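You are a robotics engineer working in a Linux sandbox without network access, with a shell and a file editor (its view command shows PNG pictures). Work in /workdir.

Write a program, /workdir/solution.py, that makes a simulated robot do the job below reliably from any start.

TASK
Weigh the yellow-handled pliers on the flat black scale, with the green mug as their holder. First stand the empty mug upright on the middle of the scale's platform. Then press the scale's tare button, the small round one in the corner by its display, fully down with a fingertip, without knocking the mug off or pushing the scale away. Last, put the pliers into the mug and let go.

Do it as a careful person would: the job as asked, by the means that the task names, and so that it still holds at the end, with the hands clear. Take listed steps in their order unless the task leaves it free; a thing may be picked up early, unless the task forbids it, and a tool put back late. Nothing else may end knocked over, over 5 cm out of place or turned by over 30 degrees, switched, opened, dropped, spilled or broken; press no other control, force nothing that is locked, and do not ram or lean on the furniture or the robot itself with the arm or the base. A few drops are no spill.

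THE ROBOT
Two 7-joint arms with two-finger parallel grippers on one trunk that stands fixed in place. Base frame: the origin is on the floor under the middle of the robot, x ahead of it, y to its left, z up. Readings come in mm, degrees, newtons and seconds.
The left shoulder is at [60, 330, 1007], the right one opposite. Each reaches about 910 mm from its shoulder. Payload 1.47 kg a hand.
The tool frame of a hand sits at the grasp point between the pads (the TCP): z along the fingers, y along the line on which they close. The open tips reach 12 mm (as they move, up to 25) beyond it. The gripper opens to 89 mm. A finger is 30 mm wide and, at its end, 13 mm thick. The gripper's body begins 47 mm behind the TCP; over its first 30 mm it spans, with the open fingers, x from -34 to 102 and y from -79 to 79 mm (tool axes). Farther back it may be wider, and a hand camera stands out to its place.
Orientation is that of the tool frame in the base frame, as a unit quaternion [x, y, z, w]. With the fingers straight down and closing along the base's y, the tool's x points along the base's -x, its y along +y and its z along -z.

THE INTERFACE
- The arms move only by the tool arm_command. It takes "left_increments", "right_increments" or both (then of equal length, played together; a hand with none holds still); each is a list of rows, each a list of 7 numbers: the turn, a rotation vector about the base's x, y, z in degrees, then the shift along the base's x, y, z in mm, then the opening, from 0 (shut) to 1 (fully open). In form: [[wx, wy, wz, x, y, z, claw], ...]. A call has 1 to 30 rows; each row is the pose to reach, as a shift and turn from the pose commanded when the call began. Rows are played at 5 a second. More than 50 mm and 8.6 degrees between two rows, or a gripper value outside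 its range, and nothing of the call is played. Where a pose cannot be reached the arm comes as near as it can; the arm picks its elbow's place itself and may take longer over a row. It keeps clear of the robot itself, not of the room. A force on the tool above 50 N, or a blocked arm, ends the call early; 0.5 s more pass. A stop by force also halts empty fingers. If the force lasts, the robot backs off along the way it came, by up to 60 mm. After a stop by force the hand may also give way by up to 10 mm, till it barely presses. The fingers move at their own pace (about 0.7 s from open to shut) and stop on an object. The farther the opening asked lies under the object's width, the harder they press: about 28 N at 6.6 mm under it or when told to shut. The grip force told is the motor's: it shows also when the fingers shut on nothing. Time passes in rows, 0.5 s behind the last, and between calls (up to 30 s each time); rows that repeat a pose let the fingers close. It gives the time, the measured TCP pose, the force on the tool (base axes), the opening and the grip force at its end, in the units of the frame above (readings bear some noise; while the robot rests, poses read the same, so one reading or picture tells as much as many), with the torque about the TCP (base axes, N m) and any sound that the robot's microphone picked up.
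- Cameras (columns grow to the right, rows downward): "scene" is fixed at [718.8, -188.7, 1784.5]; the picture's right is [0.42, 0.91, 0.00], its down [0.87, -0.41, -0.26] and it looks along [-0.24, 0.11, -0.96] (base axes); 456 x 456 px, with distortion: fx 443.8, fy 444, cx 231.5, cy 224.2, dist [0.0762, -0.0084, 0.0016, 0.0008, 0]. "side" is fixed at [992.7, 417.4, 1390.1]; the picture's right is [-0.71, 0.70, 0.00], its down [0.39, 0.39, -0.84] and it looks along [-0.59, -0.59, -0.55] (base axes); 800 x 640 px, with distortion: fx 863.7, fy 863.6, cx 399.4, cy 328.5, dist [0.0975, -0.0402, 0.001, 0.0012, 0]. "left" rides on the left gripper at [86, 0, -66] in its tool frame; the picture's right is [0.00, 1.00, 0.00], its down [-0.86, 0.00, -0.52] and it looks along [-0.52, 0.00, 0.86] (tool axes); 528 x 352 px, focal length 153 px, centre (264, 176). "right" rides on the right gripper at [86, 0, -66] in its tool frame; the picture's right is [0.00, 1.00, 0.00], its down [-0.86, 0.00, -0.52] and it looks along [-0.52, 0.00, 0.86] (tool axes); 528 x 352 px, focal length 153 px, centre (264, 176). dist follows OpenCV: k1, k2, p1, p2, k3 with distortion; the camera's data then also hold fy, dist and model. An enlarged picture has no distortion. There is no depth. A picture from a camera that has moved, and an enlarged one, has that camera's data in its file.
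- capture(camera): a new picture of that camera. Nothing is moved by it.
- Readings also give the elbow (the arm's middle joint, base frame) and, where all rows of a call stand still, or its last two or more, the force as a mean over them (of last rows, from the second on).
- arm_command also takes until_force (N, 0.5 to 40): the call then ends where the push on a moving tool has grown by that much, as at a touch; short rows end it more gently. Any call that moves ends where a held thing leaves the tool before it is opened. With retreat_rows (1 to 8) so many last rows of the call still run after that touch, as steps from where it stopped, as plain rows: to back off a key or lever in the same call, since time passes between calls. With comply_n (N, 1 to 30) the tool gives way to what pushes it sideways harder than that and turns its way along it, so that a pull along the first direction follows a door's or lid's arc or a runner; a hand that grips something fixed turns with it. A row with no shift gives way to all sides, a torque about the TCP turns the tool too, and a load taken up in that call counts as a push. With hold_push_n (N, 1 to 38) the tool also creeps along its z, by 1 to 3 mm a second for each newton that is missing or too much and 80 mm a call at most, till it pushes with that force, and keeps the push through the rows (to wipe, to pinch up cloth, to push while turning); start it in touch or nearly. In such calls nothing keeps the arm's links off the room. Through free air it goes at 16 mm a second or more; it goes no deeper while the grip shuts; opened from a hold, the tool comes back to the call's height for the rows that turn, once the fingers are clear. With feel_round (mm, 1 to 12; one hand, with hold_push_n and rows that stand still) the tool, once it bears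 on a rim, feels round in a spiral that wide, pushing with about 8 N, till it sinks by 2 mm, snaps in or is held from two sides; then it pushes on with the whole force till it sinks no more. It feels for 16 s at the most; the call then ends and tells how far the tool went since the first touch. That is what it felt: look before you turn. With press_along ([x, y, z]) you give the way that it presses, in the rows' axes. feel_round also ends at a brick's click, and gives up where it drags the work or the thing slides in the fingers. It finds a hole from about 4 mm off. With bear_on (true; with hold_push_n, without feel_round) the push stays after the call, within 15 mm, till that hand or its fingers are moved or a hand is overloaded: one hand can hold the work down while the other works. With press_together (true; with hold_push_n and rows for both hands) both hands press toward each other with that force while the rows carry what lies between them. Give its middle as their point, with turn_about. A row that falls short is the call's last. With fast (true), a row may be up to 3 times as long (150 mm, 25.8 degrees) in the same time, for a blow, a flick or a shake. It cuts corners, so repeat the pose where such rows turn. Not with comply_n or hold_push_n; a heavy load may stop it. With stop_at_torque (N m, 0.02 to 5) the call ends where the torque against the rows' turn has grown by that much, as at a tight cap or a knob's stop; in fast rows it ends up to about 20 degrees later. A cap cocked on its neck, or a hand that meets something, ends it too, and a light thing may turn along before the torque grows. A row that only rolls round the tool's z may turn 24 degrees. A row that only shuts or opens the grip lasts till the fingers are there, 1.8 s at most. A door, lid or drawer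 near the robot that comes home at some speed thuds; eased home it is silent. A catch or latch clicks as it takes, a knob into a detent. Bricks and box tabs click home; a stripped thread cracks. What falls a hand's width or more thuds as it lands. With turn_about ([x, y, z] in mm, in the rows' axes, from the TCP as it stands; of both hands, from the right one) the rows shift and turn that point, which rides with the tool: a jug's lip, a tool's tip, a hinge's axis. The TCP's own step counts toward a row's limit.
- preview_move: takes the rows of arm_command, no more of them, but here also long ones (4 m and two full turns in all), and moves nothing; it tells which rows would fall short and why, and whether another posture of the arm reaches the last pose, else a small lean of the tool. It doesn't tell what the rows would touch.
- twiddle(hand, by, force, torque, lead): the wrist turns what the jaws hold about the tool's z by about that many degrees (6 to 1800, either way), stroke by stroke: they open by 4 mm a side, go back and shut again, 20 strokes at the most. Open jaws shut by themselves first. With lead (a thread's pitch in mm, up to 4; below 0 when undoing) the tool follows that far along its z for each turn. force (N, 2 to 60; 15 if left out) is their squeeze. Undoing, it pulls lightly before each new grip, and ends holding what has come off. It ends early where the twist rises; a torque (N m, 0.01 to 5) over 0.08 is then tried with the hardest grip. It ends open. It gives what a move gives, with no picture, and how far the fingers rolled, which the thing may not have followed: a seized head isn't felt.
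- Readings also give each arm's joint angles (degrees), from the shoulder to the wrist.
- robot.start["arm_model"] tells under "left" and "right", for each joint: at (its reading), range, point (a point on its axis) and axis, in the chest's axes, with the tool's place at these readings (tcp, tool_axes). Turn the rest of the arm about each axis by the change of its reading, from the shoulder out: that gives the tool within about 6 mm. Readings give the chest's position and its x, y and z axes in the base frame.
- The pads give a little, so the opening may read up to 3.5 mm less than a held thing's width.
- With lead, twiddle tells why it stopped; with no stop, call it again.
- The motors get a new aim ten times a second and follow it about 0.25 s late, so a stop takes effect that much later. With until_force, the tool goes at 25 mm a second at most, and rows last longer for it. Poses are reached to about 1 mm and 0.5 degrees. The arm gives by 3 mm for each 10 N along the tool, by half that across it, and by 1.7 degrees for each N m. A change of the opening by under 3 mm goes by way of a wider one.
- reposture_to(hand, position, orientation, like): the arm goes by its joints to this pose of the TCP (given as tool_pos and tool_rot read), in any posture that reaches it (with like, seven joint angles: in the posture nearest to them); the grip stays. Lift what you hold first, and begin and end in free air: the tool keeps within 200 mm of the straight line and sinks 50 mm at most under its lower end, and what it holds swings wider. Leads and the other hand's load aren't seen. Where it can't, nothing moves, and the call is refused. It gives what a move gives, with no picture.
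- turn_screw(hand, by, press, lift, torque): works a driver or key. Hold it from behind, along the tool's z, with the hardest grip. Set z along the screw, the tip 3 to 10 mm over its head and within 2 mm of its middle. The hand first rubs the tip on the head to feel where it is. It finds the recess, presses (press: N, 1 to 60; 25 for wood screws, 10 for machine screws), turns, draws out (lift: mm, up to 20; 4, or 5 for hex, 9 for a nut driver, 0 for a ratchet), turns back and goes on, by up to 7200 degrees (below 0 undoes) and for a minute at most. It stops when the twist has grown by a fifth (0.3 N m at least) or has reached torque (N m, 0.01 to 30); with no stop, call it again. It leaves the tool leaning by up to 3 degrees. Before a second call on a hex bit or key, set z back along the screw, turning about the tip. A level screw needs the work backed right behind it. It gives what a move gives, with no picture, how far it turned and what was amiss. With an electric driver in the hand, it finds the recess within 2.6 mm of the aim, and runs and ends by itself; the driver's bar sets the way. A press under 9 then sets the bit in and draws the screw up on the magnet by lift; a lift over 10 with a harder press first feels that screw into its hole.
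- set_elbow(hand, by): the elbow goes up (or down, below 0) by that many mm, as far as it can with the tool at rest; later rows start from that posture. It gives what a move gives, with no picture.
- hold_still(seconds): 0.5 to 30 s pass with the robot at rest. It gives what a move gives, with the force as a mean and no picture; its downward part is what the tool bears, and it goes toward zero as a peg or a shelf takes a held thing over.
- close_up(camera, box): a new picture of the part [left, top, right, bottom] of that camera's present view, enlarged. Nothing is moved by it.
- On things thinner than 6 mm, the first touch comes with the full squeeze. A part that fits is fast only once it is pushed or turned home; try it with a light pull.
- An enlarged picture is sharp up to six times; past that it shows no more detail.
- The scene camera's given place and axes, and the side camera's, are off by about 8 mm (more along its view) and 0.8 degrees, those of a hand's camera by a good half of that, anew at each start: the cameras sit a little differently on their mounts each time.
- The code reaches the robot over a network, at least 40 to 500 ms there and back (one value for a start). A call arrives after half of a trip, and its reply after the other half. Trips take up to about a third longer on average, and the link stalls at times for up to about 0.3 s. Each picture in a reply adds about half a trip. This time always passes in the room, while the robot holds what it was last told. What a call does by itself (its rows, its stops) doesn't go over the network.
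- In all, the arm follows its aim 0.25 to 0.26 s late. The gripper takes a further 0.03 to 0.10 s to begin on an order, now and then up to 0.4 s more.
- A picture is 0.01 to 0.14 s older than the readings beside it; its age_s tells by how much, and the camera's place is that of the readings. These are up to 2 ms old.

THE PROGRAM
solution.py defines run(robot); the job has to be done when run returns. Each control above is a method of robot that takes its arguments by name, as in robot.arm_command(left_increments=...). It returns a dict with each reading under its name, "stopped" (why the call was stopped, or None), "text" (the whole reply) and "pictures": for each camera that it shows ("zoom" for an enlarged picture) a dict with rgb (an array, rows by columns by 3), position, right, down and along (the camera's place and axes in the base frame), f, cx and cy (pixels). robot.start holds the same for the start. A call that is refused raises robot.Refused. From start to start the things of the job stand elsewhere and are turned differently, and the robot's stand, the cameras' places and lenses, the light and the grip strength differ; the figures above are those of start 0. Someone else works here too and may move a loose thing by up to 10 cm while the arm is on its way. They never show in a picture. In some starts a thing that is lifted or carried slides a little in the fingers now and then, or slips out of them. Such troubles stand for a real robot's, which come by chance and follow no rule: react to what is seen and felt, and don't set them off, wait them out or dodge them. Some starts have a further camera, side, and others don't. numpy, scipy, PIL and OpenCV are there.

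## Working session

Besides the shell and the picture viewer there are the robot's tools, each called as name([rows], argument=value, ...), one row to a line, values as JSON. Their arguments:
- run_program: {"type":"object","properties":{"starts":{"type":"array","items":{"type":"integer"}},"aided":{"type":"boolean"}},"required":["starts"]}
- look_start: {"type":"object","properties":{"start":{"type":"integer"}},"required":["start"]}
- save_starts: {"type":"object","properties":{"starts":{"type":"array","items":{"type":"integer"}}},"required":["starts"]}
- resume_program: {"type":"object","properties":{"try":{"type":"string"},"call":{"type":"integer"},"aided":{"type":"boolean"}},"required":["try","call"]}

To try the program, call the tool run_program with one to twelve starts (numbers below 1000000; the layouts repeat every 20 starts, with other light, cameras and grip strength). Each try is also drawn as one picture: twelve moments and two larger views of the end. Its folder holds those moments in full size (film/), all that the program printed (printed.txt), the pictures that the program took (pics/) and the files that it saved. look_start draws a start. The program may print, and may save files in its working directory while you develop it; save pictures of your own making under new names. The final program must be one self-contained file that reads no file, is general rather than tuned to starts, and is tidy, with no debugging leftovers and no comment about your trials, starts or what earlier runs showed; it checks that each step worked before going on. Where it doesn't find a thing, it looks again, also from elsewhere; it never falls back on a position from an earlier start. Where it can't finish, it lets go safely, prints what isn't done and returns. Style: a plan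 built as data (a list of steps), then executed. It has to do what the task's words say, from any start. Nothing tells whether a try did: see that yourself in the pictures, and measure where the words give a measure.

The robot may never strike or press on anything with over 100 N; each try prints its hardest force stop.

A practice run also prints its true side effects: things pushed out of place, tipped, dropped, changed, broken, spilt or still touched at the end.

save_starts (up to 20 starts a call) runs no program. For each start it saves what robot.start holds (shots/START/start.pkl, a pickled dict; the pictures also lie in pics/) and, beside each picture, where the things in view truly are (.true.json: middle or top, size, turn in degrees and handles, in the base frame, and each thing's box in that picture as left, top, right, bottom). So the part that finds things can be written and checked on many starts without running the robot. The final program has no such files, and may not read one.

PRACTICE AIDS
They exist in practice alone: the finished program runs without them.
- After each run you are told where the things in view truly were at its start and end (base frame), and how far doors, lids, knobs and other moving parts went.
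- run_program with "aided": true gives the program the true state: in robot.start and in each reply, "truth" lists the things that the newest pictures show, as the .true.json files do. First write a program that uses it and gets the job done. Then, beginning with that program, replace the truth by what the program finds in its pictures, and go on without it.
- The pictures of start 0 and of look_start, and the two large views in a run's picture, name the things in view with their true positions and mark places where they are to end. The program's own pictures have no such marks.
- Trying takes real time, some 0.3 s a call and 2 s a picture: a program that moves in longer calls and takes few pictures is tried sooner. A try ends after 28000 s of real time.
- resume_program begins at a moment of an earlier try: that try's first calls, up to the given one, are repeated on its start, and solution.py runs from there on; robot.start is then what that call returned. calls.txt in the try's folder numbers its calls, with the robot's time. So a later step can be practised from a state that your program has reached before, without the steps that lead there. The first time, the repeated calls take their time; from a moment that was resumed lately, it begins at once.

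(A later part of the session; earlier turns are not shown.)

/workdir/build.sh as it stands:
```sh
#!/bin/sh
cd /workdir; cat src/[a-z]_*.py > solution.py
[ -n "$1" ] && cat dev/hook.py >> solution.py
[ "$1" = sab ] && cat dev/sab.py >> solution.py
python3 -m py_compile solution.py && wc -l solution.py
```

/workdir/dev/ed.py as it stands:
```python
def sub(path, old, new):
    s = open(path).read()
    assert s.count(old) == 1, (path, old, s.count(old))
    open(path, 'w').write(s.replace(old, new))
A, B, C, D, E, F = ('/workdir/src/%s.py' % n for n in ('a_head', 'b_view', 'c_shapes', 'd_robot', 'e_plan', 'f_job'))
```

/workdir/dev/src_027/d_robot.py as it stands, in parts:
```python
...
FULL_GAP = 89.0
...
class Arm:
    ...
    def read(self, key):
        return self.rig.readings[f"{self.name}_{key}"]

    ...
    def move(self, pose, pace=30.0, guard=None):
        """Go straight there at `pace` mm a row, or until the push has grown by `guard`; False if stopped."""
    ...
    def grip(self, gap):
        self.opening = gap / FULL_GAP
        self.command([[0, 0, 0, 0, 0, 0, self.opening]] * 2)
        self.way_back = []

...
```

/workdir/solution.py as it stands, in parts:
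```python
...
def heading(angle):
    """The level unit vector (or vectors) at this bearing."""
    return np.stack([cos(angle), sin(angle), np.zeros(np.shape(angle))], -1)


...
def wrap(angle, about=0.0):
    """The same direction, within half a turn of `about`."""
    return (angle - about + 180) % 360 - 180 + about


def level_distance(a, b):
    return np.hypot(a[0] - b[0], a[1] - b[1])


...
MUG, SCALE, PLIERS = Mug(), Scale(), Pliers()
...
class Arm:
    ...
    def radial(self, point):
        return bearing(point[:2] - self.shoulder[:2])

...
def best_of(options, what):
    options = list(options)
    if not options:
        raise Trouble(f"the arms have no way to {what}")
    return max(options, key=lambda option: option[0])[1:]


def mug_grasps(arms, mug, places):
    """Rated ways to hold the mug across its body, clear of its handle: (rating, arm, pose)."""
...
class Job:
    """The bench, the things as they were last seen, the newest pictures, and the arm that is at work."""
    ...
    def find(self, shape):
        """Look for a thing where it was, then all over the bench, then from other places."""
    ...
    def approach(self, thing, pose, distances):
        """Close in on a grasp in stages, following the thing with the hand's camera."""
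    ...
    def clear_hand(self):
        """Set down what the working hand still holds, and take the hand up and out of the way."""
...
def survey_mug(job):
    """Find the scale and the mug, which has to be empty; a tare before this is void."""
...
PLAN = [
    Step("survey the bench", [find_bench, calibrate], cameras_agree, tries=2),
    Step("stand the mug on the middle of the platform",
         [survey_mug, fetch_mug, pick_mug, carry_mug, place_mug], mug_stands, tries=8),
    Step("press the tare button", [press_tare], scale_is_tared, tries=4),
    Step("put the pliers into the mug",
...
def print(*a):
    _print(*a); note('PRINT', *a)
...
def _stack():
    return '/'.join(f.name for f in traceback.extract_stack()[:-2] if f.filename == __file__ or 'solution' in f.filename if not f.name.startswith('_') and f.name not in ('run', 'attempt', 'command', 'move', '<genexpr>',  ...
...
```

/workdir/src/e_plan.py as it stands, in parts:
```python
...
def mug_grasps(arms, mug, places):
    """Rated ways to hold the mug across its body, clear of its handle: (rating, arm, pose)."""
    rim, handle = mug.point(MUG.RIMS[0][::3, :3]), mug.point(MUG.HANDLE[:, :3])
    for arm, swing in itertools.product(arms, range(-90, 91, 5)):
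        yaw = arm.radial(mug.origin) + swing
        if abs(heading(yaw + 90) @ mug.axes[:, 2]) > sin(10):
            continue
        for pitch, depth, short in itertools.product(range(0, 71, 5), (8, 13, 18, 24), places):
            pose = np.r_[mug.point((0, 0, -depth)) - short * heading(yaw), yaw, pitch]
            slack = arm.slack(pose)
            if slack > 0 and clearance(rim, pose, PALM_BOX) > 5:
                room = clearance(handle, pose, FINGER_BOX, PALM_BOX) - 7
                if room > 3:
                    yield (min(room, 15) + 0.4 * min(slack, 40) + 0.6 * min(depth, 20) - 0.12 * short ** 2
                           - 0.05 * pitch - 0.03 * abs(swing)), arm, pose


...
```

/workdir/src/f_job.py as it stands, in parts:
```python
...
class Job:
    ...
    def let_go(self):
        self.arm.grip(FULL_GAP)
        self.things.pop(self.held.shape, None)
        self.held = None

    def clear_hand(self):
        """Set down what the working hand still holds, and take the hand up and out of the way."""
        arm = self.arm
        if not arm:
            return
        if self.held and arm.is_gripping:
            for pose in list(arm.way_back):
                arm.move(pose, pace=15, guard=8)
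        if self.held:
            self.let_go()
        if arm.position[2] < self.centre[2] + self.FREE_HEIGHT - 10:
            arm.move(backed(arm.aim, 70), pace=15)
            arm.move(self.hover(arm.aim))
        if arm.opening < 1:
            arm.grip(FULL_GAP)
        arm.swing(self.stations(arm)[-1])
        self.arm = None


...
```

run_program(starts=[2,6,7,9,12,14,18,3], aided=true)

```text
start 2: the program ran to its end; ended at 150 s after 98 calls; force stops 0; side effects: none; picture: runs/030_start2/film.png
truly, at the start (base frame, mm): mug middle [853.0, 26.0, 847.0], turned 88.0 degrees; kitchen scale pan top [580.0, 118.0, 818.0], turned 0.0 degrees; kitchen scale tare button middle [635.0, 14.0, 819.0], slid to -0.0 (shut 0.0, open 2.0); pliers middle [594.0, -247.0, 808.0], turned 8.0 degrees; duct tape roll middle [532.0, -124.0, 825.0], turned -52.0 degrees; kitchen scale middle [580.0, 100.0, 809.0], turned 0.0 degrees
truly, at the end (base frame, mm): mug middle [585.0, 135.0, 865.0], turned 66.0 degrees; kitchen scale pan top [580.0, 118.0, 818.0], turned 0.0 degrees; kitchen scale tare button middle [635.0, 14.0, 819.0], slid to -0.0 (shut 0.0, open 2.0); pliers middle [594.0, -247.0, 808.0], turned 8.0 degrees; roller wheel middle [558.0, -389.0, 816.0], turned to -0.2 degrees (shut 0.0, open 360.0); seam roller middle [519.0, -451.0, 812.0], turned -122.0 degrees; pliers handle middle [607.0, -270.0, 809.0], turned to 0.0 degrees (shut 0.0, open 28.0); duct tape roll middle [522.0, -127.0, 825.0], turned -53.0 degrees; tape release button middle [596.0, -532.0, 817.0], slid to -0.0 (shut 0.0, open 3.0); tape measure middle [573.0, -559.0, 817.0], turned -21.0 degrees; tape strip middle [699.0, -410.0, 800.0], turned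 -86.0 degrees; measuring tape middle [610.0, -601.0, 817.0], slid to 44.0 (shut 0.0, open 50.0); kitchen scale middle [580.0, 100.0, 809.0], turned 0.0 degrees; pencil middle [325.0, -605.0, 804.0], turned -98.0 degrees; measuring tape middle [657.0, -619.0, 817.0], slid to 50.0 (shut 0.0, open 50.0); tape strip middle [705.0, -118.0, 800.0], turned -87.0 degrees
truly, parts that move: kitchen scale tare button slides from 0 (shut) to 2 (open) mm: -0 at the start, -0 to -0 on the way, -0 at the end; pliers handle turns from 0 (shut) to 28 (open) degrees: 0 at the start, 0 to 0 on the way, 0 at the end; roller wheel turns from 0 (shut) to 360 (open) degrees: -0.2 at the start, -0.2 to -0.2 on the way, -0.2 at the end; tape release button slides from 0 (shut) to 3 (open) mm: -0 at the start, -0 to -0 on the way, -0 at the end; measuring tape slides from 0 (shut) to 50 (open) mm: 44 at the start, 44 to 50 on the way, 50 at the end
stand the mug on the middle of the platform: the right arm stopped: stopped in row 7 (right hand): the arm was blocked (hand on something outside); the commanded pose is now the measured one
Done.
t=148 pics=51 real=203

start 6: the program ran to its end; ended at 133 s after 100 calls; force stops 0; side effects: none; picture: runs/030_start6/film.png
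truly, at the start (base frame, mm): mug middle [882.0, 44.0, 847.0], turned 69.0 degrees; kitchen scale pan top [580.0, 168.0, 818.0], turned 0.0 degrees; kitchen scale tare button middle [635.0, 64.0, 819.0], slid to -0.0 (shut 0.0, open 2.0); pliers middle [530.0, -240.0, 808.0], turned -37.0 degrees; duct tape roll middle [532.0, -74.0, 825.0], turned -52.0 degrees; pliers handle middle [524.0, -265.0, 809.0], turned to 0.0 degrees (shut 0.0, open 28.0); kitchen scale middle [580.0, 150.0, 809.0], turned 0.0 degrees
truly, at the end (base frame, mm): mug middle [586.0, 186.0, 865.0], turned 69.0 degrees; kitchen scale pan top [580.0, 168.0, 818.0], turned 0.0 degrees; kitchen scale tare button middle [635.0, 64.0, 819.0], slid to -0.0 (shut 0.0, open 2.0); pliers middle [530.0, -240.0, 808.0], turned -37.0 degrees; seam roller middle [519.0, -401.0, 812.0], turned -122.0 degrees; roller wheel middle [558.0, -339.0, 816.0], turned to -0.2 degrees (shut 0.0, open 360.0); pliers handle middle [524.0, -265.0, 809.0], turned to 0.0 degrees (shut 0.0, open 28.0); tape release button middle [596.0, -482.0, 817.0], slid to -0.0 (shut 0.0, open 3.0); tape measure middle [573.0, -509.0, 817.0], turned -21.0 degrees; measuring tape middle [610.0, -551.0, 817.0], slid to 44.0 (shut 0.0, open 50.0); kitchen scale middle [580.0, 150.0, 809.0], turned 0.0 degrees; tape strip middle [699.0, -360.0, 800.0], turned -86.0 degrees; pencil middle [325.0, -555.0, 804.0], turned -98.0 degrees; measuring tape middle [657.0, -569.0, 817.0], slid to 50.0 (shut 0.0, open 50.0); eraser middle [375.0, -630.0, 806.0], turned -65.0 degrees; duct tape roll middle [533.0, -73.0, 825.0], turned -52.0 degrees
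truly, parts that move: kitchen scale tare button slides from 0 (shut) to 2 (open) mm: -0 at the start, -0 to -0 on the way, -0 at the end; pliers handle turns from 0 (shut) to 28 (open) degrees: 0 at the start, 0 to 0 on the way, 0 at the end; roller wheel turns from 0 (shut) to 360 (open) degrees: -0.2 at the start, -0.2 to -0.2 on the way, -0.2 at the end; tape release button slides from 0 (shut) to 3 (open) mm: -0 at the start, -0 to -0 on the way, -0 at the end; measuring tape slides from 0 (shut) to 50 (open) mm: 44 at the start, 44 to 50 on the way, 50 at the end
stand the mug on the middle of the platform: the right arm stopped: stopped in row 7 (right hand): the arm was blocked (hand on something outside); the commanded pose is now the measured one
Done.
t=132 pics=51 real=185

start 7: the program ran to its end; ended at 115 s after 99 calls; force stops 0; side effects: none; picture: runs/030_start7/film.png
truly, at the start (base frame, mm): mug middle [886.0, 52.0, 847.0], turned -32.0 degrees; kitchen scale pan top [580.0, 168.0, 818.0], turned 0.0 degrees; kitchen scale tare button middle [635.0, 64.0, 819.0], slid to -0.0 (shut 0.0, open 2.0); pliers middle [582.0, -275.0, 808.0], turned 5.0 degrees; kitchen scale middle [580.0, 150.0, 809.0], turned 0.0 degrees; duct tape roll middle [532.0, -74.0, 825.0], turned -52.0 degrees
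truly, at the end (base frame, mm): mug middle [596.0, 162.0, 865.0], turned -11.0 degrees; kitchen scale pan top [580.0, 168.0, 818.0], turned 0.0 degrees; kitchen scale tare button middle [635.0, 64.0, 819.0], slid to -0.0 (shut 0.0, open 2.0); pliers middle [582.0, -275.0, 808.0], turned 5.0 degrees; roller wheel middle [559.0, -338.0, 816.0], turned to -0.2 degrees (shut 0.0, open 360.0); seam roller middle [520.0, -401.0, 812.0], turned -122.0 degrees; pliers handle middle [594.0, -298.0, 809.0], turned to 0.0 degrees (shut 0.0, open 28.0); tape release button middle [596.0, -481.0, 817.0], slid to -0.0 (shut 0.0, open 3.0); tape measure middle [573.0, -508.0, 817.0], turned -21.0 degrees; measuring tape middle [611.0, -551.0, 817.0], slid to 44.0 (shut 0.0, open 50.0); tape strip middle [699.0, -360.0, 800.0], turned -85.0 degrees; kitchen scale middle [580.0, 150.0, 809.0], turned 0.0 degrees; pencil middle [325.0, -555.0, 804.0], turned -98.0 degrees; duct tape roll middle [532.0, -74.0, 825.0], turned -52.0 degrees; measuring tape middle [657.0, -569.0, 817.0], slid to 50.0 (shut 0.0, open 50.0); eraser middle [375.0, -630.0, 806.0], turned -65.0 degrees
truly, parts that move: kitchen scale tare button slides from 0 (shut) to 2 (open) mm: -0 at the start, -0 to -0 on the way, -0 at the end; pliers handle turns from 0 (shut) to 28 (open) degrees: 0 at the start, 0 to 0 on the way, 0 at the end; roller wheel turns from 0 (shut) to 360 (open) degrees: -0.2 at the start, -0.2 to -0.2 on the way, -0.2 at the end; tape release button slides from 0 (shut) to 3 (open) mm: -0 at the start, -0 to -0 on the way, -0 at the end; measuring tape slides from 0 (shut) to 50 (open) mm: 44 at the start, 44 to 50 on the way, 50 at the end
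stand the mug on the middle of the platform: the left arm stopped: stopped in row 8 (left hand): the arm was blocked (hand on something outside); the commanded pose is now the measured one
Done.
t=114 pics=51 real=162

start 9: the program ran to its end; ended at 156 s after 98 calls; force stops 0; side effects: none; picture: runs/030_start9/film.png
truly, at the start (base frame, mm): mug middle [847.0, 86.0, 847.0], turned -159.0 degrees; kitchen scale pan top [580.0, 168.0, 818.0], turned 0.0 degrees; kitchen scale tare button middle [635.0, 64.0, 819.0], slid to -0.0 (shut 0.0, open 2.0); pliers middle [570.0, -260.0, 808.0], turned 0.0 degrees; duct tape roll middle [532.0, -74.0, 825.0], turned -52.0 degrees; pliers handle middle [581.0, -284.0, 809.0], turned to 0.0 degrees (shut 0.0, open 28.0); roller wheel middle [559.0, -338.0, 816.0], turned to -0.2 degrees (shut 0.0, open 360.0); kitchen scale middle [580.0, 150.0, 809.0], turned 0.0 degrees
truly, at the end (base frame, mm): mug middle [562.0, 160.0, 865.0], turned -163.0 degrees; kitchen scale pan top [580.0, 168.0, 818.0], turned 0.0 degrees; kitchen scale tare button middle [635.0, 64.0, 819.0], slid to -0.0 (shut 0.0, open 2.0); pliers middle [570.0, -260.0, 808.0], turned 0.0 degrees; roller wheel middle [559.0, -338.0, 816.0], turned to -0.2 degrees (shut 0.0, open 360.0); seam roller middle [520.0, -401.0, 812.0], turned -122.0 degrees; pliers handle middle [581.0, -284.0, 809.0], turned to 0.0 degrees (shut 0.0, open 28.0); tape release button middle [596.0, -481.0, 817.0], slid to -0.0 (shut 0.0, open 3.0); tape measure middle [573.0, -508.0, 817.0], turned -21.0 degrees; measuring tape middle [611.0, -551.0, 817.0], slid to 44.0 (shut 0.0, open 50.0); tape strip middle [699.0, -360.0, 800.0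], turned -85.0 degrees; kitchen scale middle [580.0, 150.0, 809.0], turned 0.0 degrees; pencil middle [325.0, -555.0, 804.0], turned -98.0 degrees; duct tape roll middle [532.0, -74.0, 825.0], turned -52.0 degrees; measuring tape middle [657.0, -569.0, 817.0], slid to 50.0 (shut 0.0, open 50.0); eraser middle [375.0, -630.0, 806.0], turned -65.0 degrees
truly, parts that move: kitchen scale tare button slides from 0 (shut) to 2 (open) mm: -0 at the start, -0 to -0 on the way, -0 at the end; pliers handle turns from 0 (shut) to 28 (open) degrees: 0 at the start, 0 to 0 on the way, 0 at the end; roller wheel turns from 0 (shut) to 360 (open) degrees: -0.2 at the start, -0.2 to -0.2 on the way, -0.2 at the end; tape release button slides from 0 (shut) to 3 (open) mm: -0 at the start, -0 to -0 on the way, -0 at the end; measuring tape slides from 0 (shut) to 50 (open) mm: 44 at the start, 44 to 50 on the way, 50 at the end
stand the mug on the middle of the platform: the left arm stopped: stopped in row 8 (left hand): the arm was blocked (hand on something outside); the commanded pose is now the measured one
Done.
t=154 pics=51 real=204

start 12: the program ran to its end; ended at 78 s after 78 calls; force stops 0; side effects: none; picture: runs/030_start12/film.png
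truly, at the start (base frame, mm): mug middle [857.0, 35.0, 847.0], turned 132.0 degrees; kitchen scale pan top [580.0, 118.0, 818.0], turned 0.0 degrees; kitchen scale tare button middle [635.0, 14.0, 819.0], slid to -0.0 (shut 0.0, open 2.0); pliers middle [581.0, -253.0, 808.0], turned 10.0 degrees; kitchen scale middle [580.0, 100.0, 809.0], turned 0.0 degrees; duct tape roll middle [532.0, -124.0, 825.0], turned -52.0 degrees; pliers handle middle [595.0, -275.0, 809.0], turned to 0.0 degrees (shut 0.0, open 28.0)
truly, at the end (base frame, mm): mug middle [566.0, 129.0, 865.0], turned 133.0 degrees; kitchen scale pan top [580.0, 118.0, 818.0], turned 0.0 degrees; kitchen scale tare button middle [635.0, 14.0, 819.0], slid to -0.0 (shut 0.0, open 2.0); pliers middle [581.0, -253.0, 808.0], turned 10.0 degrees; roller wheel middle [558.0, -389.0, 816.0], turned to -0.2 degrees (shut 0.0, open 360.0); seam roller middle [519.0, -451.0, 812.0], turned -122.0 degrees; pliers handle middle [595.0, -275.0, 809.0], turned to 0.0 degrees (shut 0.0, open 28.0); tape release button middle [596.0, -532.0, 817.0], slid to -0.0 (shut 0.0, open 3.0); tape measure middle [573.0, -559.0, 817.0], turned -21.0 degrees; duct tape roll middle [532.0, -124.0, 825.0], turned -52.0 degrees; tape strip middle [699.0, -410.0, 800.0], turned -86.0 degrees; measuring tape middle [610.0, -601.0, 817.0], slid to 44.0 (shut 0.0, open 50.0); kitchen scale middle [580.0, 100.0, 809.0], turned 0.0 degrees; pencil middle [325.0, -605.0, 804.0], turned -98.0 degrees; measuring tape middle [657.0, -619.0, 817.0], slid to 50.0 (shut 0.0, open 50.0)
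truly, parts that move: kitchen scale tare button slides from 0 (shut) to 2 (open) mm: -0 at the start, -0 to -0 on the way, -0 at the end; pliers handle turns from 0 (shut) to 28 (open) degrees: 0 at the start, 0 to 0 on the way, 0 at the end; roller wheel turns from 0 (shut) to 360 (open) degrees: -0.2 at the start, -0.2 to -0.2 on the way, -0.2 at the end; tape release button slides from 0 (shut) to 3 (open) mm: -0 at the start, -0 to -0 on the way, -0 at the end; measuring tape slides from 0 (shut) to 50 (open) mm: 44 at the start, 44 to 50 on the way, 50 at the end
stand the mug on the middle of the platform: the mug can't be seen at the expected place
Done.
t=78 pics=46 real=126

start 14: the program ran to its end; ended at 131 s after 99 calls; force stops 0; side effects: none; picture: runs/030_start14/film.png
truly, at the start (base frame, mm): mug middle [868.0, -53.0, 847.0], turned -177.0 degrees; kitchen scale pan top [580.0, 68.0, 818.0], turned 0.0 degrees; kitchen scale tare button middle [635.0, -36.0, 819.0], slid to -0.0 (shut 0.0, open 2.0); pliers middle [581.0, -313.0, 808.0], turned -165.0 degrees; duct tape roll middle [532.0, -174.0, 825.0], turned -52.0 degrees; pliers handle middle [565.0, -293.0, 809.0], turned to 0.0 degrees (shut 0.0, open 28.0); kitchen scale middle [580.0, 50.0, 809.0], turned 0.0 degrees; roller wheel middle [558.0, -439.0, 816.0], turned to -0.2 degrees (shut 0.0, open 360.0)
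truly, at the end (base frame, mm): mug middle [562.0, 62.0, 865.0], turned -173.0 degrees; kitchen scale pan top [580.0, 68.0, 818.0], turned 0.0 degrees; kitchen scale tare button middle [635.0, -36.0, 819.0], slid to -0.0 (shut 0.0, open 2.0); pliers middle [581.0, -313.0, 808.0], turned -165.0 degrees; roller wheel middle [558.0, -439.0, 816.0], turned to -0.2 degrees (shut 0.0, open 360.0); seam roller middle [519.0, -501.0, 812.0], turned -122.0 degrees; pliers handle middle [565.0, -293.0, 809.0], turned to 0.0 degrees (shut 0.0, open 28.0); tape release button middle [596.0, -582.0, 817.0], slid to -0.0 (shut 0.0, open 3.0); tape measure middle [573.0, -609.0, 817.0], turned -21.0 degrees; duct tape roll middle [525.0, -178.0, 825.0], turned -54.0 degrees; tape strip middle [699.0, -460.0, 800.0], turned -86.0 degrees; kitchen scale middle [580.0, 50.0, 809.0], turned 0.0 degrees; pencil middle [325.0, -655.0, 804.0], turned -98.0 degrees; measuring tape middle [657.0, -669.0, 817.0], slid to 50.0 (shut 0.0, open 50.0)
truly, parts that move: kitchen scale tare button slides from 0 (shut) to 2 (open) mm: -0 at the start, -0 to -0 on the way, -0 at the end; pliers handle turns from 0 (shut) to 28 (open) degrees: 0 at the start, 0 to 0 on the way, 0 at the end; roller wheel turns from 0 (shut) to 360 (open) degrees: -0.2 at the start, -0.2 to -0.2 on the way, -0.2 at the end; tape release button slides from 0 (shut) to 3 (open) mm: -0 at the start, -0 to -0 on the way, -0 at the end; measuring tape slides from 0 (shut) to 50 (open) mm: 50 at the start, 44 to 50 on the way, 50 at the end
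stand the mug on the middle of the platform: the right arm stopped: stopped in row 7 (right hand): the arm was blocked (forearm on something outside); the commanded pose is now the measured one
Done.
t=130 pics=51 real=181

start 18: the program ran to its end; ended at 155 s after 122 calls; force stops 0; side effects: none; picture: runs/030_start18/film.png
truly, at the start (base frame, mm): mug middle [825.0, -9.0, 847.0], turned 118.0 degrees; kitchen scale pan top [580.0, 118.0, 818.0], turned 0.0 degrees; kitchen scale tare button middle [635.0, 14.0, 819.0], slid to -0.0 (shut 0.0, open 2.0); pliers middle [563.0, -237.0, 808.0], turned -175.0 degrees; duct tape roll middle [532.0, -124.0, 825.0], turned -52.0 degrees; pliers handle middle [550.0, -214.0, 809.0], turned to 0.0 degrees (shut 0.0, open 28.0); roller wheel middle [558.0, -389.0, 816.0], turned to -0.2 degrees (shut 0.0, open 360.0)
truly, at the end (base frame, mm): mug middle [570.0, 130.0, 865.0], turned 120.0 degrees; kitchen scale pan top [580.0, 118.0, 818.0], turned 0.0 degrees; kitchen scale tare button middle [635.0, 14.0, 819.0], slid to -0.0 (shut 0.0, open 2.0); pliers middle [563.0, -237.0, 808.0], turned -175.0 degrees; roller wheel middle [558.0, -389.0, 816.0], turned to -0.2 degrees (shut 0.0, open 360.0); seam roller middle [519.0, -451.0, 812.0], turned -122.0 degrees; pliers handle middle [550.0, -214.0, 809.0], turned to 0.0 degrees (shut 0.0, open 28.0); tape release button middle [596.0, -532.0, 817.0], slid to -0.0 (shut 0.0, open 3.0); tape measure middle [573.0, -559.0, 817.0], turned -21.0 degrees; duct tape roll middle [532.0, -124.0, 825.0], turned -52.0 degrees; tape strip middle [699.0, -410.0, 800.0], turned -86.0 degrees; kitchen scale middle [580.0, 100.0, 809.0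], turned 0.0 degrees; measuring tape middle [610.0, -601.0, 817.0], slid to 44.0 (shut 0.0, open 50.0); pencil middle [325.0, -605.0, 804.0], turned -98.0 degrees; measuring tape middle [657.0, -619.0, 817.0], slid to 50.0 (shut 0.0, open 50.0)
truly, parts that move: kitchen scale tare button slides from 0 (shut) to 2 (open) mm: -0 at the start, -0 to -0 on the way, -0 at the end; pliers handle turns from 0 (shut) to 28 (open) degrees: 0 at the start, 0 to 0 on the way, 0 at the end; roller wheel turns from 0 (shut) to 360 (open) degrees: -0.2 at the start, -0.2 to -0.2 on the way, -0.2 at the end; tape release button slides from 0 (shut) to 3 (open) mm: -0 at the start, -0 to -0 on the way, -0 at the end; measuring tape slides from 0 (shut) to 50 (open) mm: 44 at the start, 44 to 50 on the way, 50 at the end
stand the mug on the middle of the platform: the left arm stopped: stopped in row 8 (left hand): the arm was blocked (hand on something outside); the commanded pose is now the measured one
stand the mug on the middle of the platform: the left arm stopped: stopped in row 7 (left hand): the held thing left the tool; the commanded pose is now the measured one
Done.
t=154 pics=64 real=221

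start 3: the program ran to its end; ended at 1569 s after 1739 calls; force stops 0; side effects: mug tipped; mug was dropped, not set down; picture: runs/030_start3/film.png
truly, at the start (base frame, mm): mug middle [752.0, 16.0, 847.0], turned 1.0 degrees; kitchen scale pan top [580.0, 118.0, 818.0], turned 0.0 degrees; kitchen scale tare button middle [635.0, 14.0, 819.0], slid to -0.0 (shut 0.0, open 2.0); pliers middle [557.0, -267.0, 808.0], turned 146.0 degrees; duct tape roll middle [532.0, -124.0, 825.0], turned -52.0 degrees; pliers handle middle [562.0, -242.0, 809.0], turned to 0.0 degrees (shut 0.0, open 28.0); kitchen scale middle [580.0, 100.0, 809.0], turned 0.0 degrees
truly, at the end (base frame, mm): mug middle [744.0, -67.0, 831.0], turned -42.0 degrees; kitchen scale pan top [580.0, 118.0, 818.0], turned 0.0 degrees; kitchen scale tare button middle [635.0, 14.0, 819.0], slid to -0.0 (shut 0.0, open 2.0); pliers middle [557.0, -267.0, 808.0], turned 146.0 degrees; roller wheel middle [558.0, -389.0, 816.0], turned to -0.2 degrees (shut 0.0, open 360.0); seam roller middle [519.0, -451.0, 812.0], turned -122.0 degrees; pliers handle middle [562.0, -242.0, 809.0], turned to 0.0 degrees (shut 0.0, open 28.0); tape release button middle [596.0, -532.0, 817.0], slid to -0.0 (shut 0.0, open 3.0); tape measure middle [573.0, -559.0, 817.0], turned -21.0 degrees; tape strip middle [699.0, -410.0, 800.0], turned -86.0 degrees; duct tape roll middle [532.0, -124.0, 825.0], turned -52.0 degrees; measuring tape middle [610.0, -601.0, 817.0], slid to 44.0 (shut 0.0, open 50.0); kitchen scale middle [580.0, 100.0, 809.0], turned 0.0 degrees; pencil middle [325.0, -605.0, 804.0], turned -98.0 degrees; measuring tape middle [657.0, -619.0, 817.0], slid to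 50.0 (shut 0.0, open 50.0); eraser middle [375.0, -680.0, 806.0], turned -65.0 degrees
truly, parts that move: kitchen scale tare button slides from 0 (shut) to 2 (open) mm: -0 at the start, -0 to -0 on the way, -0 at the end; pliers handle turns from 0 (shut) to 28 (open) degrees: 0 at the start, 0 to 0 on the way, 0 at the end; roller wheel turns from 0 (shut) to 360 (open) degrees: -0.2 at the start, -0.2 to -0.2 on the way, -0.2 at the end; tape release button slides from 0 (shut) to 3 (open) mm: -0 at the start, -0 to -0 on the way, -0 at the end; measuring tape slides from 0 (shut) to 50 (open) mm: 44 at the start, 44 to 50 on the way, 50 at the end
stand the mug on the middle of the platform: the left arm fell short
stand the mug on the middle of the platform: can't find the mug
stand the mug on the middle of the platform: can't find the mug
stand the mug on the middle of the platform: can't find the mug
stand the mug on the middle of the platform: can't find the mug
stand the mug on the middle of the platform: can't find the mug
stand the mug on the middle of the platform: can't find the mug
stand the mug on the middle of the platform: can't find the mug
stand the mug on the middle of the platform: can't find the mug
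stand the mug on the middle of the platform: can't find the mug
stand the mug on the middle of the platform: can't find the mug
stand the mug on the middle of the platform: can't find the mug
stand the mug on the middle of the platform: can't find the mug
stand the mug on the middle of the platform: can't find the mug
stand the mug on the middle of the platform: can't find the mug
stand the mug on the middle of the platform: can't find the mug
Not done: stand the mug on the middle of the platform
t=1558 pics=1627 real=2800
```

```bash
cd /workdir; for s in 2 7 14 18; do echo == $s; grep -B2 -A2 "PRINT stand" runs/030_start$s/trace.txt | cut -c1-220; done; echo == 3; cut -c1-220 runs/030_start3/trace.txt | sed -n 8,40p
```

```text
== 2
    76.1 r push_out/swing [ 765.7  -75.2 1034.2   19.8   71.8] q [ 29  32 -15 104 -10 -27  16] E [ 240 -244 1227] F [0.5, 0.3, 0.7] gap 44.2 0.0  
    78.3 r push_out/go [766.4 -75.7 902.4  19.8  72.4] q [ 29  49 -14 101  -4 -42  14] E [ 287 -215 1155] F [-0.3, 0.9, 0.2] gap 44.2 0.0 stopped in row 7 (right hand): the arm was blocked (hand on something outside); th
PRINT stand the mug on the middle of the platform: the right arm stopped: stopped in row 7 (right hand): the arm was blocked (hand on something outside); the commanded pose is now the measured one
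    80.3 r clear_hand [702.2 -98.8 918.7  19.8  72. ] q [ 32  38 -15 119  -4 -49  12] E [ 254 -224 1204] F [0.0, -0.5, -0.6] gap 44.2 0.0  [('the right wrist leant on something, up to 8 N', ''), ('stops so far', 1)]
    82.2 r clear_hand [ 702.1  -98.8 1031.7   19.8   72. ] q [ 32  21 -16 121  -6 -35  10] E [ 196 -258 1259] F [-0.5, -0.4, -0.3] gap 44.2 0.0  [('stops so far', 1)]
== 7
    56.4 l push_out/swing [ 762.7   78.3 1033.5  -19.3   72.1] q [ 29  31 -14 105  -9 -28  15] E [ 237  244 1226] F [-0.4, 0.5, -0.2] gap 43.7 0.1  
    58.6 l push_out/go [763.5  77.4 870.3 -19.5  72.4] q [ 30  53 -15 100  -3 -45  14] E [ 298  208 1141] F [0.5, 0.1, -0.2] gap 43.7 0.0 stopped in row 8 (left hand): the arm was blocked (hand on something outside); the
PRINT stand the mug on the middle of the platform: the left arm stopped: stopped in row 8 (left hand): the arm was blocked (hand on something outside); the commanded pose is now the measured one
    60.4 l clear_hand [699.4  99.  888.6 -19.4  72. ] q [ 32  43 -16 118  -2 -52  12] E [ 268  212 1186] F [-0.4, -0.6, -0.6] gap 43.7 0.1  [('the left wrist leant on something, up to 10 N', ''), ('stops so far', 1)]
    62.2 l clear_hand [ 700.    99.5 1030.1  -19.4   72. ] q [ 33  21 -16 121  -6 -35  10] E [ 196  258 1260] F [0.1, -0.3, -0.3] gap 43.7 0.1  [('stops so far', 1)]
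== 14
    64.5 r push_out/swing [ 767.4  -82.6 1033.6   19.2   72. ] q [ 10  31  13 104  10 -28 -15] E [ 253 -281 1228] F [0.1, 0.0, 0.3] gap 44.0 0.0  
    66.5 r push_out/go [768.2 -79.8 891.   19.4  71.9] q [  9  51  15 100   5 -43 -15] E [ 316 -274 1152] F [0.4, 0.4, 0.7] gap 44.0 0.1 stopped in row 7 (right hand): the arm was blocked (forearm on something outside); 
PRINT stand the mug on the middle of the platform: the right arm stopped: stopped in row 7 (right hand): the arm was blocked (forearm on something outside); the commanded pose is now the measured one
    68.5 r clear_hand [ 705.5 -102.6  913.1   19.3   71.9] q [  6  39  16 118   4 -49 -12] E [ 281 -291 1199] F [-0.1, 0.6, 0.0] gap 44.0 0.1  [('stops so far', 1)]
    70.3 r clear_hand [ 706.1  -99.5 1036.4   19.3   71.9] q [  6  22  17 120   9 -34 -12] E [ 211 -296 1260] F [-0.6, 0.8, 0.4] gap 44.0 0.0  [('stops so far', 1)]
== 18
    62.8 l push_out/swing [ 764.2   70.2 1033.7  -19.9   72. ] q [ 28  32 -12 104  -8 -28  12] E [ 241  246 1227] F [0.1, 0.2, 0.5] gap 44.5 0.0  
    65.0 l push_out/go [765.   70.3 870.2 -20.   72.4] q [ 29  54 -13  99  -2 -45  12] E [ 297  208 1138] F [0.2, 1.0, -0.3] gap 44.5 0.0 stopped in row 8 (left hand): the arm was blocked (hand on something outside); the
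PRINT stand the mug on the middle of the platform: the left arm stopped: stopped in row 8 (left hand): the arm was blocked (hand on something outside); the commanded pose is now the measured one
    66.8 l clear_hand [702.1  93.5 887.6 -20.1  72.1] q [ 31  43 -14 117  -2 -52  11] E [ 269  218 1185] F [-0.5, 0.0, -0.3] gap 44.5 0.1  [('the left wrist leant on something, up to 11 N', ''), ('stops so far', 1)]
    68.7 l clear_hand [ 700.9   92.6 1030.2  -20.    72. ] q [ 32  22 -14 121  -5 -35   9] E [ 200  258 1259] F [-0.7, -0.7, 0.3] gap 44.5 0.1  [('stops so far', 1)]
--
    94.1 l pick_mug/lift/grip [857.6  37.1 889.7 -20.4  50.1] q [20 60  0 62  1  7 -1] E [ 322  234 1109] F [0.4, 0.7, 1.7] gap 79.6 27.9  [('stops so far', 1)]
    96.4 l pick_mug/lift/go [856.6  37.4 934.1 -20.3  50.1] q [20 55  0 62  0 11  0] E [ 315  235 1127] F [-0.6, 0.4, -0.1] gap 44.4 0.1 stopped in row 7 (left hand): the held thing left the tool; the commanded pose is n
PRINT stand the mug on the middle of the platform: the left arm stopped: stopped in row 7 (left hand): the held thing left the tool; the commanded pose is now the measured one
    97.9 l clear_hand/let_go/grip [856.6  37.4 934.1 -20.3  50.1] q [20 55  0 62  0 11  0] E [ 315  235 1127] F [0.4, 0.8, 0.0] gap 88.3 0.1  [('stops so far', 1)]
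    99.7 l clear_hand [807.2  55.7 979.5 -20.3  50.1] q [20 39  0 82  0  7  0] E [ 272  250 1200] F [-0.4, -0.1, 0.3] gap 88.3 0.0  [('stops so far', 1)]
== 3
SEE 18 ['s', 'l', 'r'] mug [732.6  16.4 894.3] yaw 1 tilt 0 gape 0 s 0.46  ERR [-0.7  0.8 -0.7] a -0 ttilt 0 0,0:0.47/0 0,0:0.37/0 0,14:0.55/2 0,26:0.52/1
YELLOW 0.0 0.0
    28.9 l push_out/straddle_mug/approach/swing [ 698.9   31.9 1034.5  -25.    20. ] q [25 31  0 69  0 59  0] E [ 239  246 1232] F [-0.2, 0.4, -1.6] gap 88.7 0.1  
    30.3 l push_out/straddle_mug/approach/go [699.   31.9 973.8 -25.2  20. ] q [25 32  0 77  0 49  0] E [ 242  244 1225] F [-0.4, -0.1, -0.2] gap 88.7 0.0  
SEE 21 ['l'] mug [732.8  16.5 894.3] yaw 1 tilt 0 gape 0 s 0.75  ERR [-0.5  0.8 -0.7] a 0 ttilt 0
    32.9 l push_out/straddle_mug/approach/go [711.9  26.  936.4 -25.2  20. ] q [25 37  0 76  0 46  0] E [ 255  236 1209] F [0.4, 0.1, 0.2] gap 88.7 0.2  
SEE 22 ['l'] mug [733.4  15.9 894.3] yaw 2 tilt 0 gape 0 s 0.70  ERR [ 0.1  0.3 -0.7] a 1 ttilt 0
    35.2 l push_out/straddle_mug/approach/go [723.2  20.2 902.5 -25.2  20. ] q [25 41  0 74  0 43  0] E [ 271  230 1187] F [0.3, -0.6, -0.4] gap 88.7 0.1  
SEE 23 ['l'] mug [732.8  16.2 894.3] yaw 1 tilt 0 gape 0 s 0.64  ERR [-0.5  0.5 -0.7] a 0 ttilt 0
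    37.6 l push_out/straddle_mug/approach/go [733.6  16.  869.7 -25.2  20. ] q [25 46  0 71  0 41  0] E [ 286  221 1170] F [-0.1, 0.5, -0.5] gap 88.7 0.0  
SEE 24 ['l'] mug [733.4  16.5 894.3] yaw 0 tilt 0 gape 0 s 0.51  ERR [ 0.1  0.8 -0.7] a -1 ttilt 0
    39.0 l push_out/grip [733.5  16.  869.8 -25.1  20.1] q [25 46  0 71  0 41  0] E [ 285  224 1169] F [-0.3, 0.6, 0.3] gap 77.1 27.0  
    40.1 l push_out/go [733.6  16.3 877.2 -25.1  20. ] q [25 46  0 71  0 42  0] E [ 282  225 1171] F [0.1, 0.2, -2.9] gap 77.1 27.3  
    42.9 l push_out/go [799.1  23.6 879.  -23.4  20.1] q [22 72  0 24  0 63  0] E [ 333  214 1046] F [1.5, -0.2, -3.1] gap 77.1 26.9  [('left hand out of reach, approached as far as the arm can', 'row 7 (row 7: the arm i
    43.6 l push_out/go [799.   23.6 878.9 -23.3  20.1] q [22 72  0 24  0 63  0] E [ 333  214 1046] F [1.0, -0.1, -2.9] gap 77.1 27.1  [('left hand out of reach, approached as far as the arm can', 'row 1 (row 1: the arm i
PRINT stand the mug on the middle of the platform: the left arm fell short
    46.1 l clear_hand [777.5  33.  943.8 -23.4  20.1] q [22 54  0 45  0 59  0] E [ 308  227 1133] F [0.3, 0.7, -2.9] gap 77.1 27.4  
    47.7 l clear_hand [ 751.3   43.  1033.8  -23.4   20.1] q [22 46  0 45  0 68  0] E [ 288  233 1169] F [-0.4, 0.5, -3.2] gap 77.1 26.9  
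    48.9 l clear_hand/grip [ 750.8   43.2 1034.3  -23.4   20.1] q [22 45  0 46  0 68  0] E [ 286  235 1170] F [0.5, 0.2, 0.5] gap 88.8 0.1  [('heard', 'thud')]
    51.5 l clear_hand/swing [ 480.   344.3 1114.2  -70.7   52.1] q [ 44 -31 -57 122  26  69 -89] E [  -7  452 1271] F [-0.1, -0.4, 0.0] gap 88.8 0.0  
SEE 25 ['s', 'l', 'r'] scale [579.3 100.4 817.3] yaw 0 tilt 0 gape 0 s 0.85  ERR [-0.7  0.4 -0.7] a 0 ttilt 0
SEE 25 ['s', 'l', 'r'] NONE mug 0,0:0.04/0 0,0:0.04/0 0,14:0.07/23 0,26:0.06/39
SEE 28 ['s', 'l', 'r'] NONE mug 0,0:0.05/0 0,0:0.05/0 0,14:0.09/10 0,26:0.26/36
SEE 34 ['s', 'l', 'r'] NONE mug 0,0:0.09/0 0,0:0.11/0 0,14:0.14/15 0,26:0.26/36
SEE 37 ['s', 'l', 'r'] NONE mug 0,0:0.12/0 0,0:0.11/0 0,14:0.14/11 0,26:0.23/36
SEE 40 ['s', 'l', 'r'] NONE mug 0,0:0.08/0 0,14:0.09/7 0,26:0.12/23
SEE 43 ['s', 'l', 'r'] NONE mug 0,0:0.14/0 0,0:0.11/0 0,14:0.16/22 0,26:0.23/36
    71.8 l first_undone/mug_stands/find/swing [ 545.7  143.1 1034.7 -120.9    0.1] q [  3   8  18  96  -2  75 -97] E [ 150  309 1290] F [0.8, -0.7, 1.0] gap 88.8 0.0  
SEE 49 ['s', 'l', 'r'] NONE mug 0,0:0.08/0 0,0:0.07/0 0,14:0.14/11 0,26:0.17/18
SEE 52 ['s', 'l', 'r'] NONE mug 0,0:0.11/0 0,0:0.14/0 0,14:0.15/17 0,26:0.27/36
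SEE 55 ['s', 'l', 'r'] NONE mug 0,0:0.09/0 0,0:0.12/0 0,14:0.18/35 0,26:0.25/36
SEE 58 ['s', 'l', 'r'] NONE mug 0,0:0.01/0 0,0:0.02/0 0,14:0.04/22 0,26:0.04/29
    86.1 l first_undone/mug_stands/find/swing [ 545.5  143.6 1034.6  -21.    45.2] q [-16 -18  39 140  41  11 -31] E [  16  280 1297] F [-0.4, 0.7, -0.1] gap 88.8 0.1  
```

View /workdir/runs/030_start3/film.png

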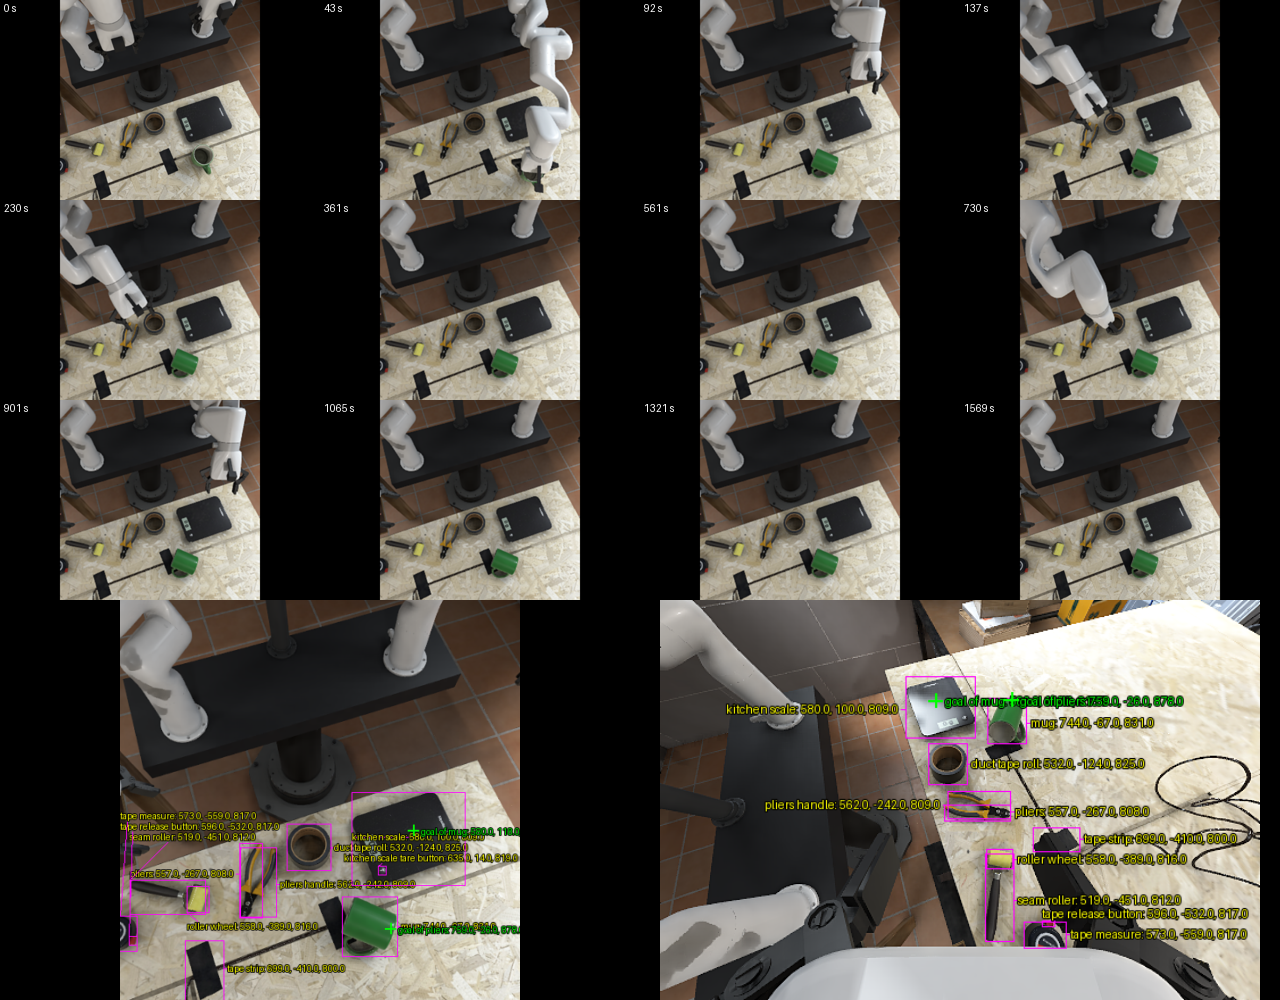

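```bash
cd /workdir; grep -l -E "leant|blocked" runs/0[12]*/trace.txt; python3 - <<'EOF'
exec(open('/workdir/dev/ed.py').read())
sub(E, '''itertools.product(range(0, 71, 5), (8, 13, 18, 24), places)''', '''itertools.product(range(0, 66, 5), (8, 13, 18, 24), places)''')
sub(E, '''    """Rated ways to hold the mug across its body, clear of its handle: (rating, arm, pose)."""
''', '''    """Rated ways to grip the mug across its body, clear of its handle: (rating, arm, pose).

    The hand is never pitched so far that its wrist hangs down among the things on the bench.
    """
''')
sub(F, '''        self.arm.grip(FULL_GAP)
        self.things.pop(self.held.shape, None)
        self.held = None
''', '''        self.arm.grip(FULL_GAP)
        if self.held:
            self.things.pop(self.held.shape, None)
        self.held = None
''')
sub(F, '''        if self.held and arm.is_gripping:
            for pose in list(arm.way_back):
                arm.move(pose, pace=15, guard=8)
        if self.held:
            self.let_go()
''', '''        if arm.is_gripping:
            for pose in list(arm.way_back):
                arm.move(pose, pace=15, guard=8)
        if self.held or arm.is_gripping:
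            self.let_go()
''')
EOF
time python3 dev/reach2.py > dev/reach2.txt; tail -1 dev/reach2.txt; grep -c None dev/reach2.txt; grep None dev/reach2.txt;  awk '{print $(NF-3)}' dev/reach2.txt | sort -n | uniq -c | tr '\n' ' '
```

```text
93 78 of 1200
15
2 ([(950, -70), (948, -111)], None)
6 ([(955, -92), (987, -132)], None)
6 ([(945, -88), (958, -128)], None)
9 ([(938, 40), (980, 0)], None)
12 ([(955, -25), (944, -65)], None)
12 ([(950, -30), (952, -71)], None)
12 ([(951, -31), (959, -71)], None)
14 ([(994, 24), (959, -15)], None)
14 ([(984, 28), (955, -10)], None)
14 ([(977, 25), (953, -14)], None)
14 ([(977, 26), (960, -13)], None)
14 ([(960, 25), (945, -15)], None)
14 ([(963, 19), (958, -20)], None)
14 ([(953, 25), (951, -14)], None)
14 ([(993, 31), (945, -8)], None)
      1 -92),       1 -88),       1 -70),       1 -31),       1 -30),       1 -25),       7 14,       8 15,       5 17,       6 18,       1 19),       7 20,       6 21,       1 23,       1 24),       4 24,       3 25),       1 26),       1 26,       5 27,       1 28),       3 29,       4 30,       1 31),       1 32,       4 33,       1 35,       4 36,       6 38,       1 40),       2 41,       1 42,       2 45,       1 93 
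real	3m59.098s
user	7m39.060s
sys	0m0.226s
```

```bash
cd /workdir; cat > dev/far.py <<'EOF'

# ================================================================ FAR MUG (practice only)
RNG = np.random.default_rng()
def push_out(job):
    survey_mug(job); arms = list(job.rig.arms.values()); mug = job.things[MUG]
    s = RNG.choice([22, 30, 36, 42, 44])
    job.arm, pose = best_of([(-abs(p[3] - a.radial(p)) + 0.1 * r + 3 * RNG.random(), a, p) for r, a, p in mug_grasps(arms, mug, (s,)) if p[4] == 65], 'push')
    arm = job.arm; job.approach(mug, pose, (110, 50, 0)); arm.grip(45)
    PLAN[1].actions.remove(push_out)
    yaw = -arm.side * RNG.uniform(17, 21)
    arm.move(np.r_[(arm.shoulder + 896 * heading(yaw))[:2], arm.aim[2], yaw, 65], pace=6)
    job.clear_hand(); job.grasps_tried.clear()
    mug = job.find(MUG)
    print('PUSHED', s, [(int(level_distance(mug.origin, a.shoulder)), int(wrap(mug.yaw - a.radial(mug.origin) - 180))) for a in arms])
_clear = Job.clear_hand
def _Clear(self):
    if 'push_out' in _stack() + '/push_out' * (sys._getframe(1).f_code.co_name == 'push_out') and self.arm: self.arm.way_back = []
    _clear(self)
Job.clear_hand = _Clear
PLAN[1].actions.insert(0, push_out); PLAN[1].tries = 4
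del PLAN[2:]
EOF
./build.sh dev; cat dev/far.py >> solution.py; python3 -m py_compile solution.py
```

```text
1445 solution.py
```

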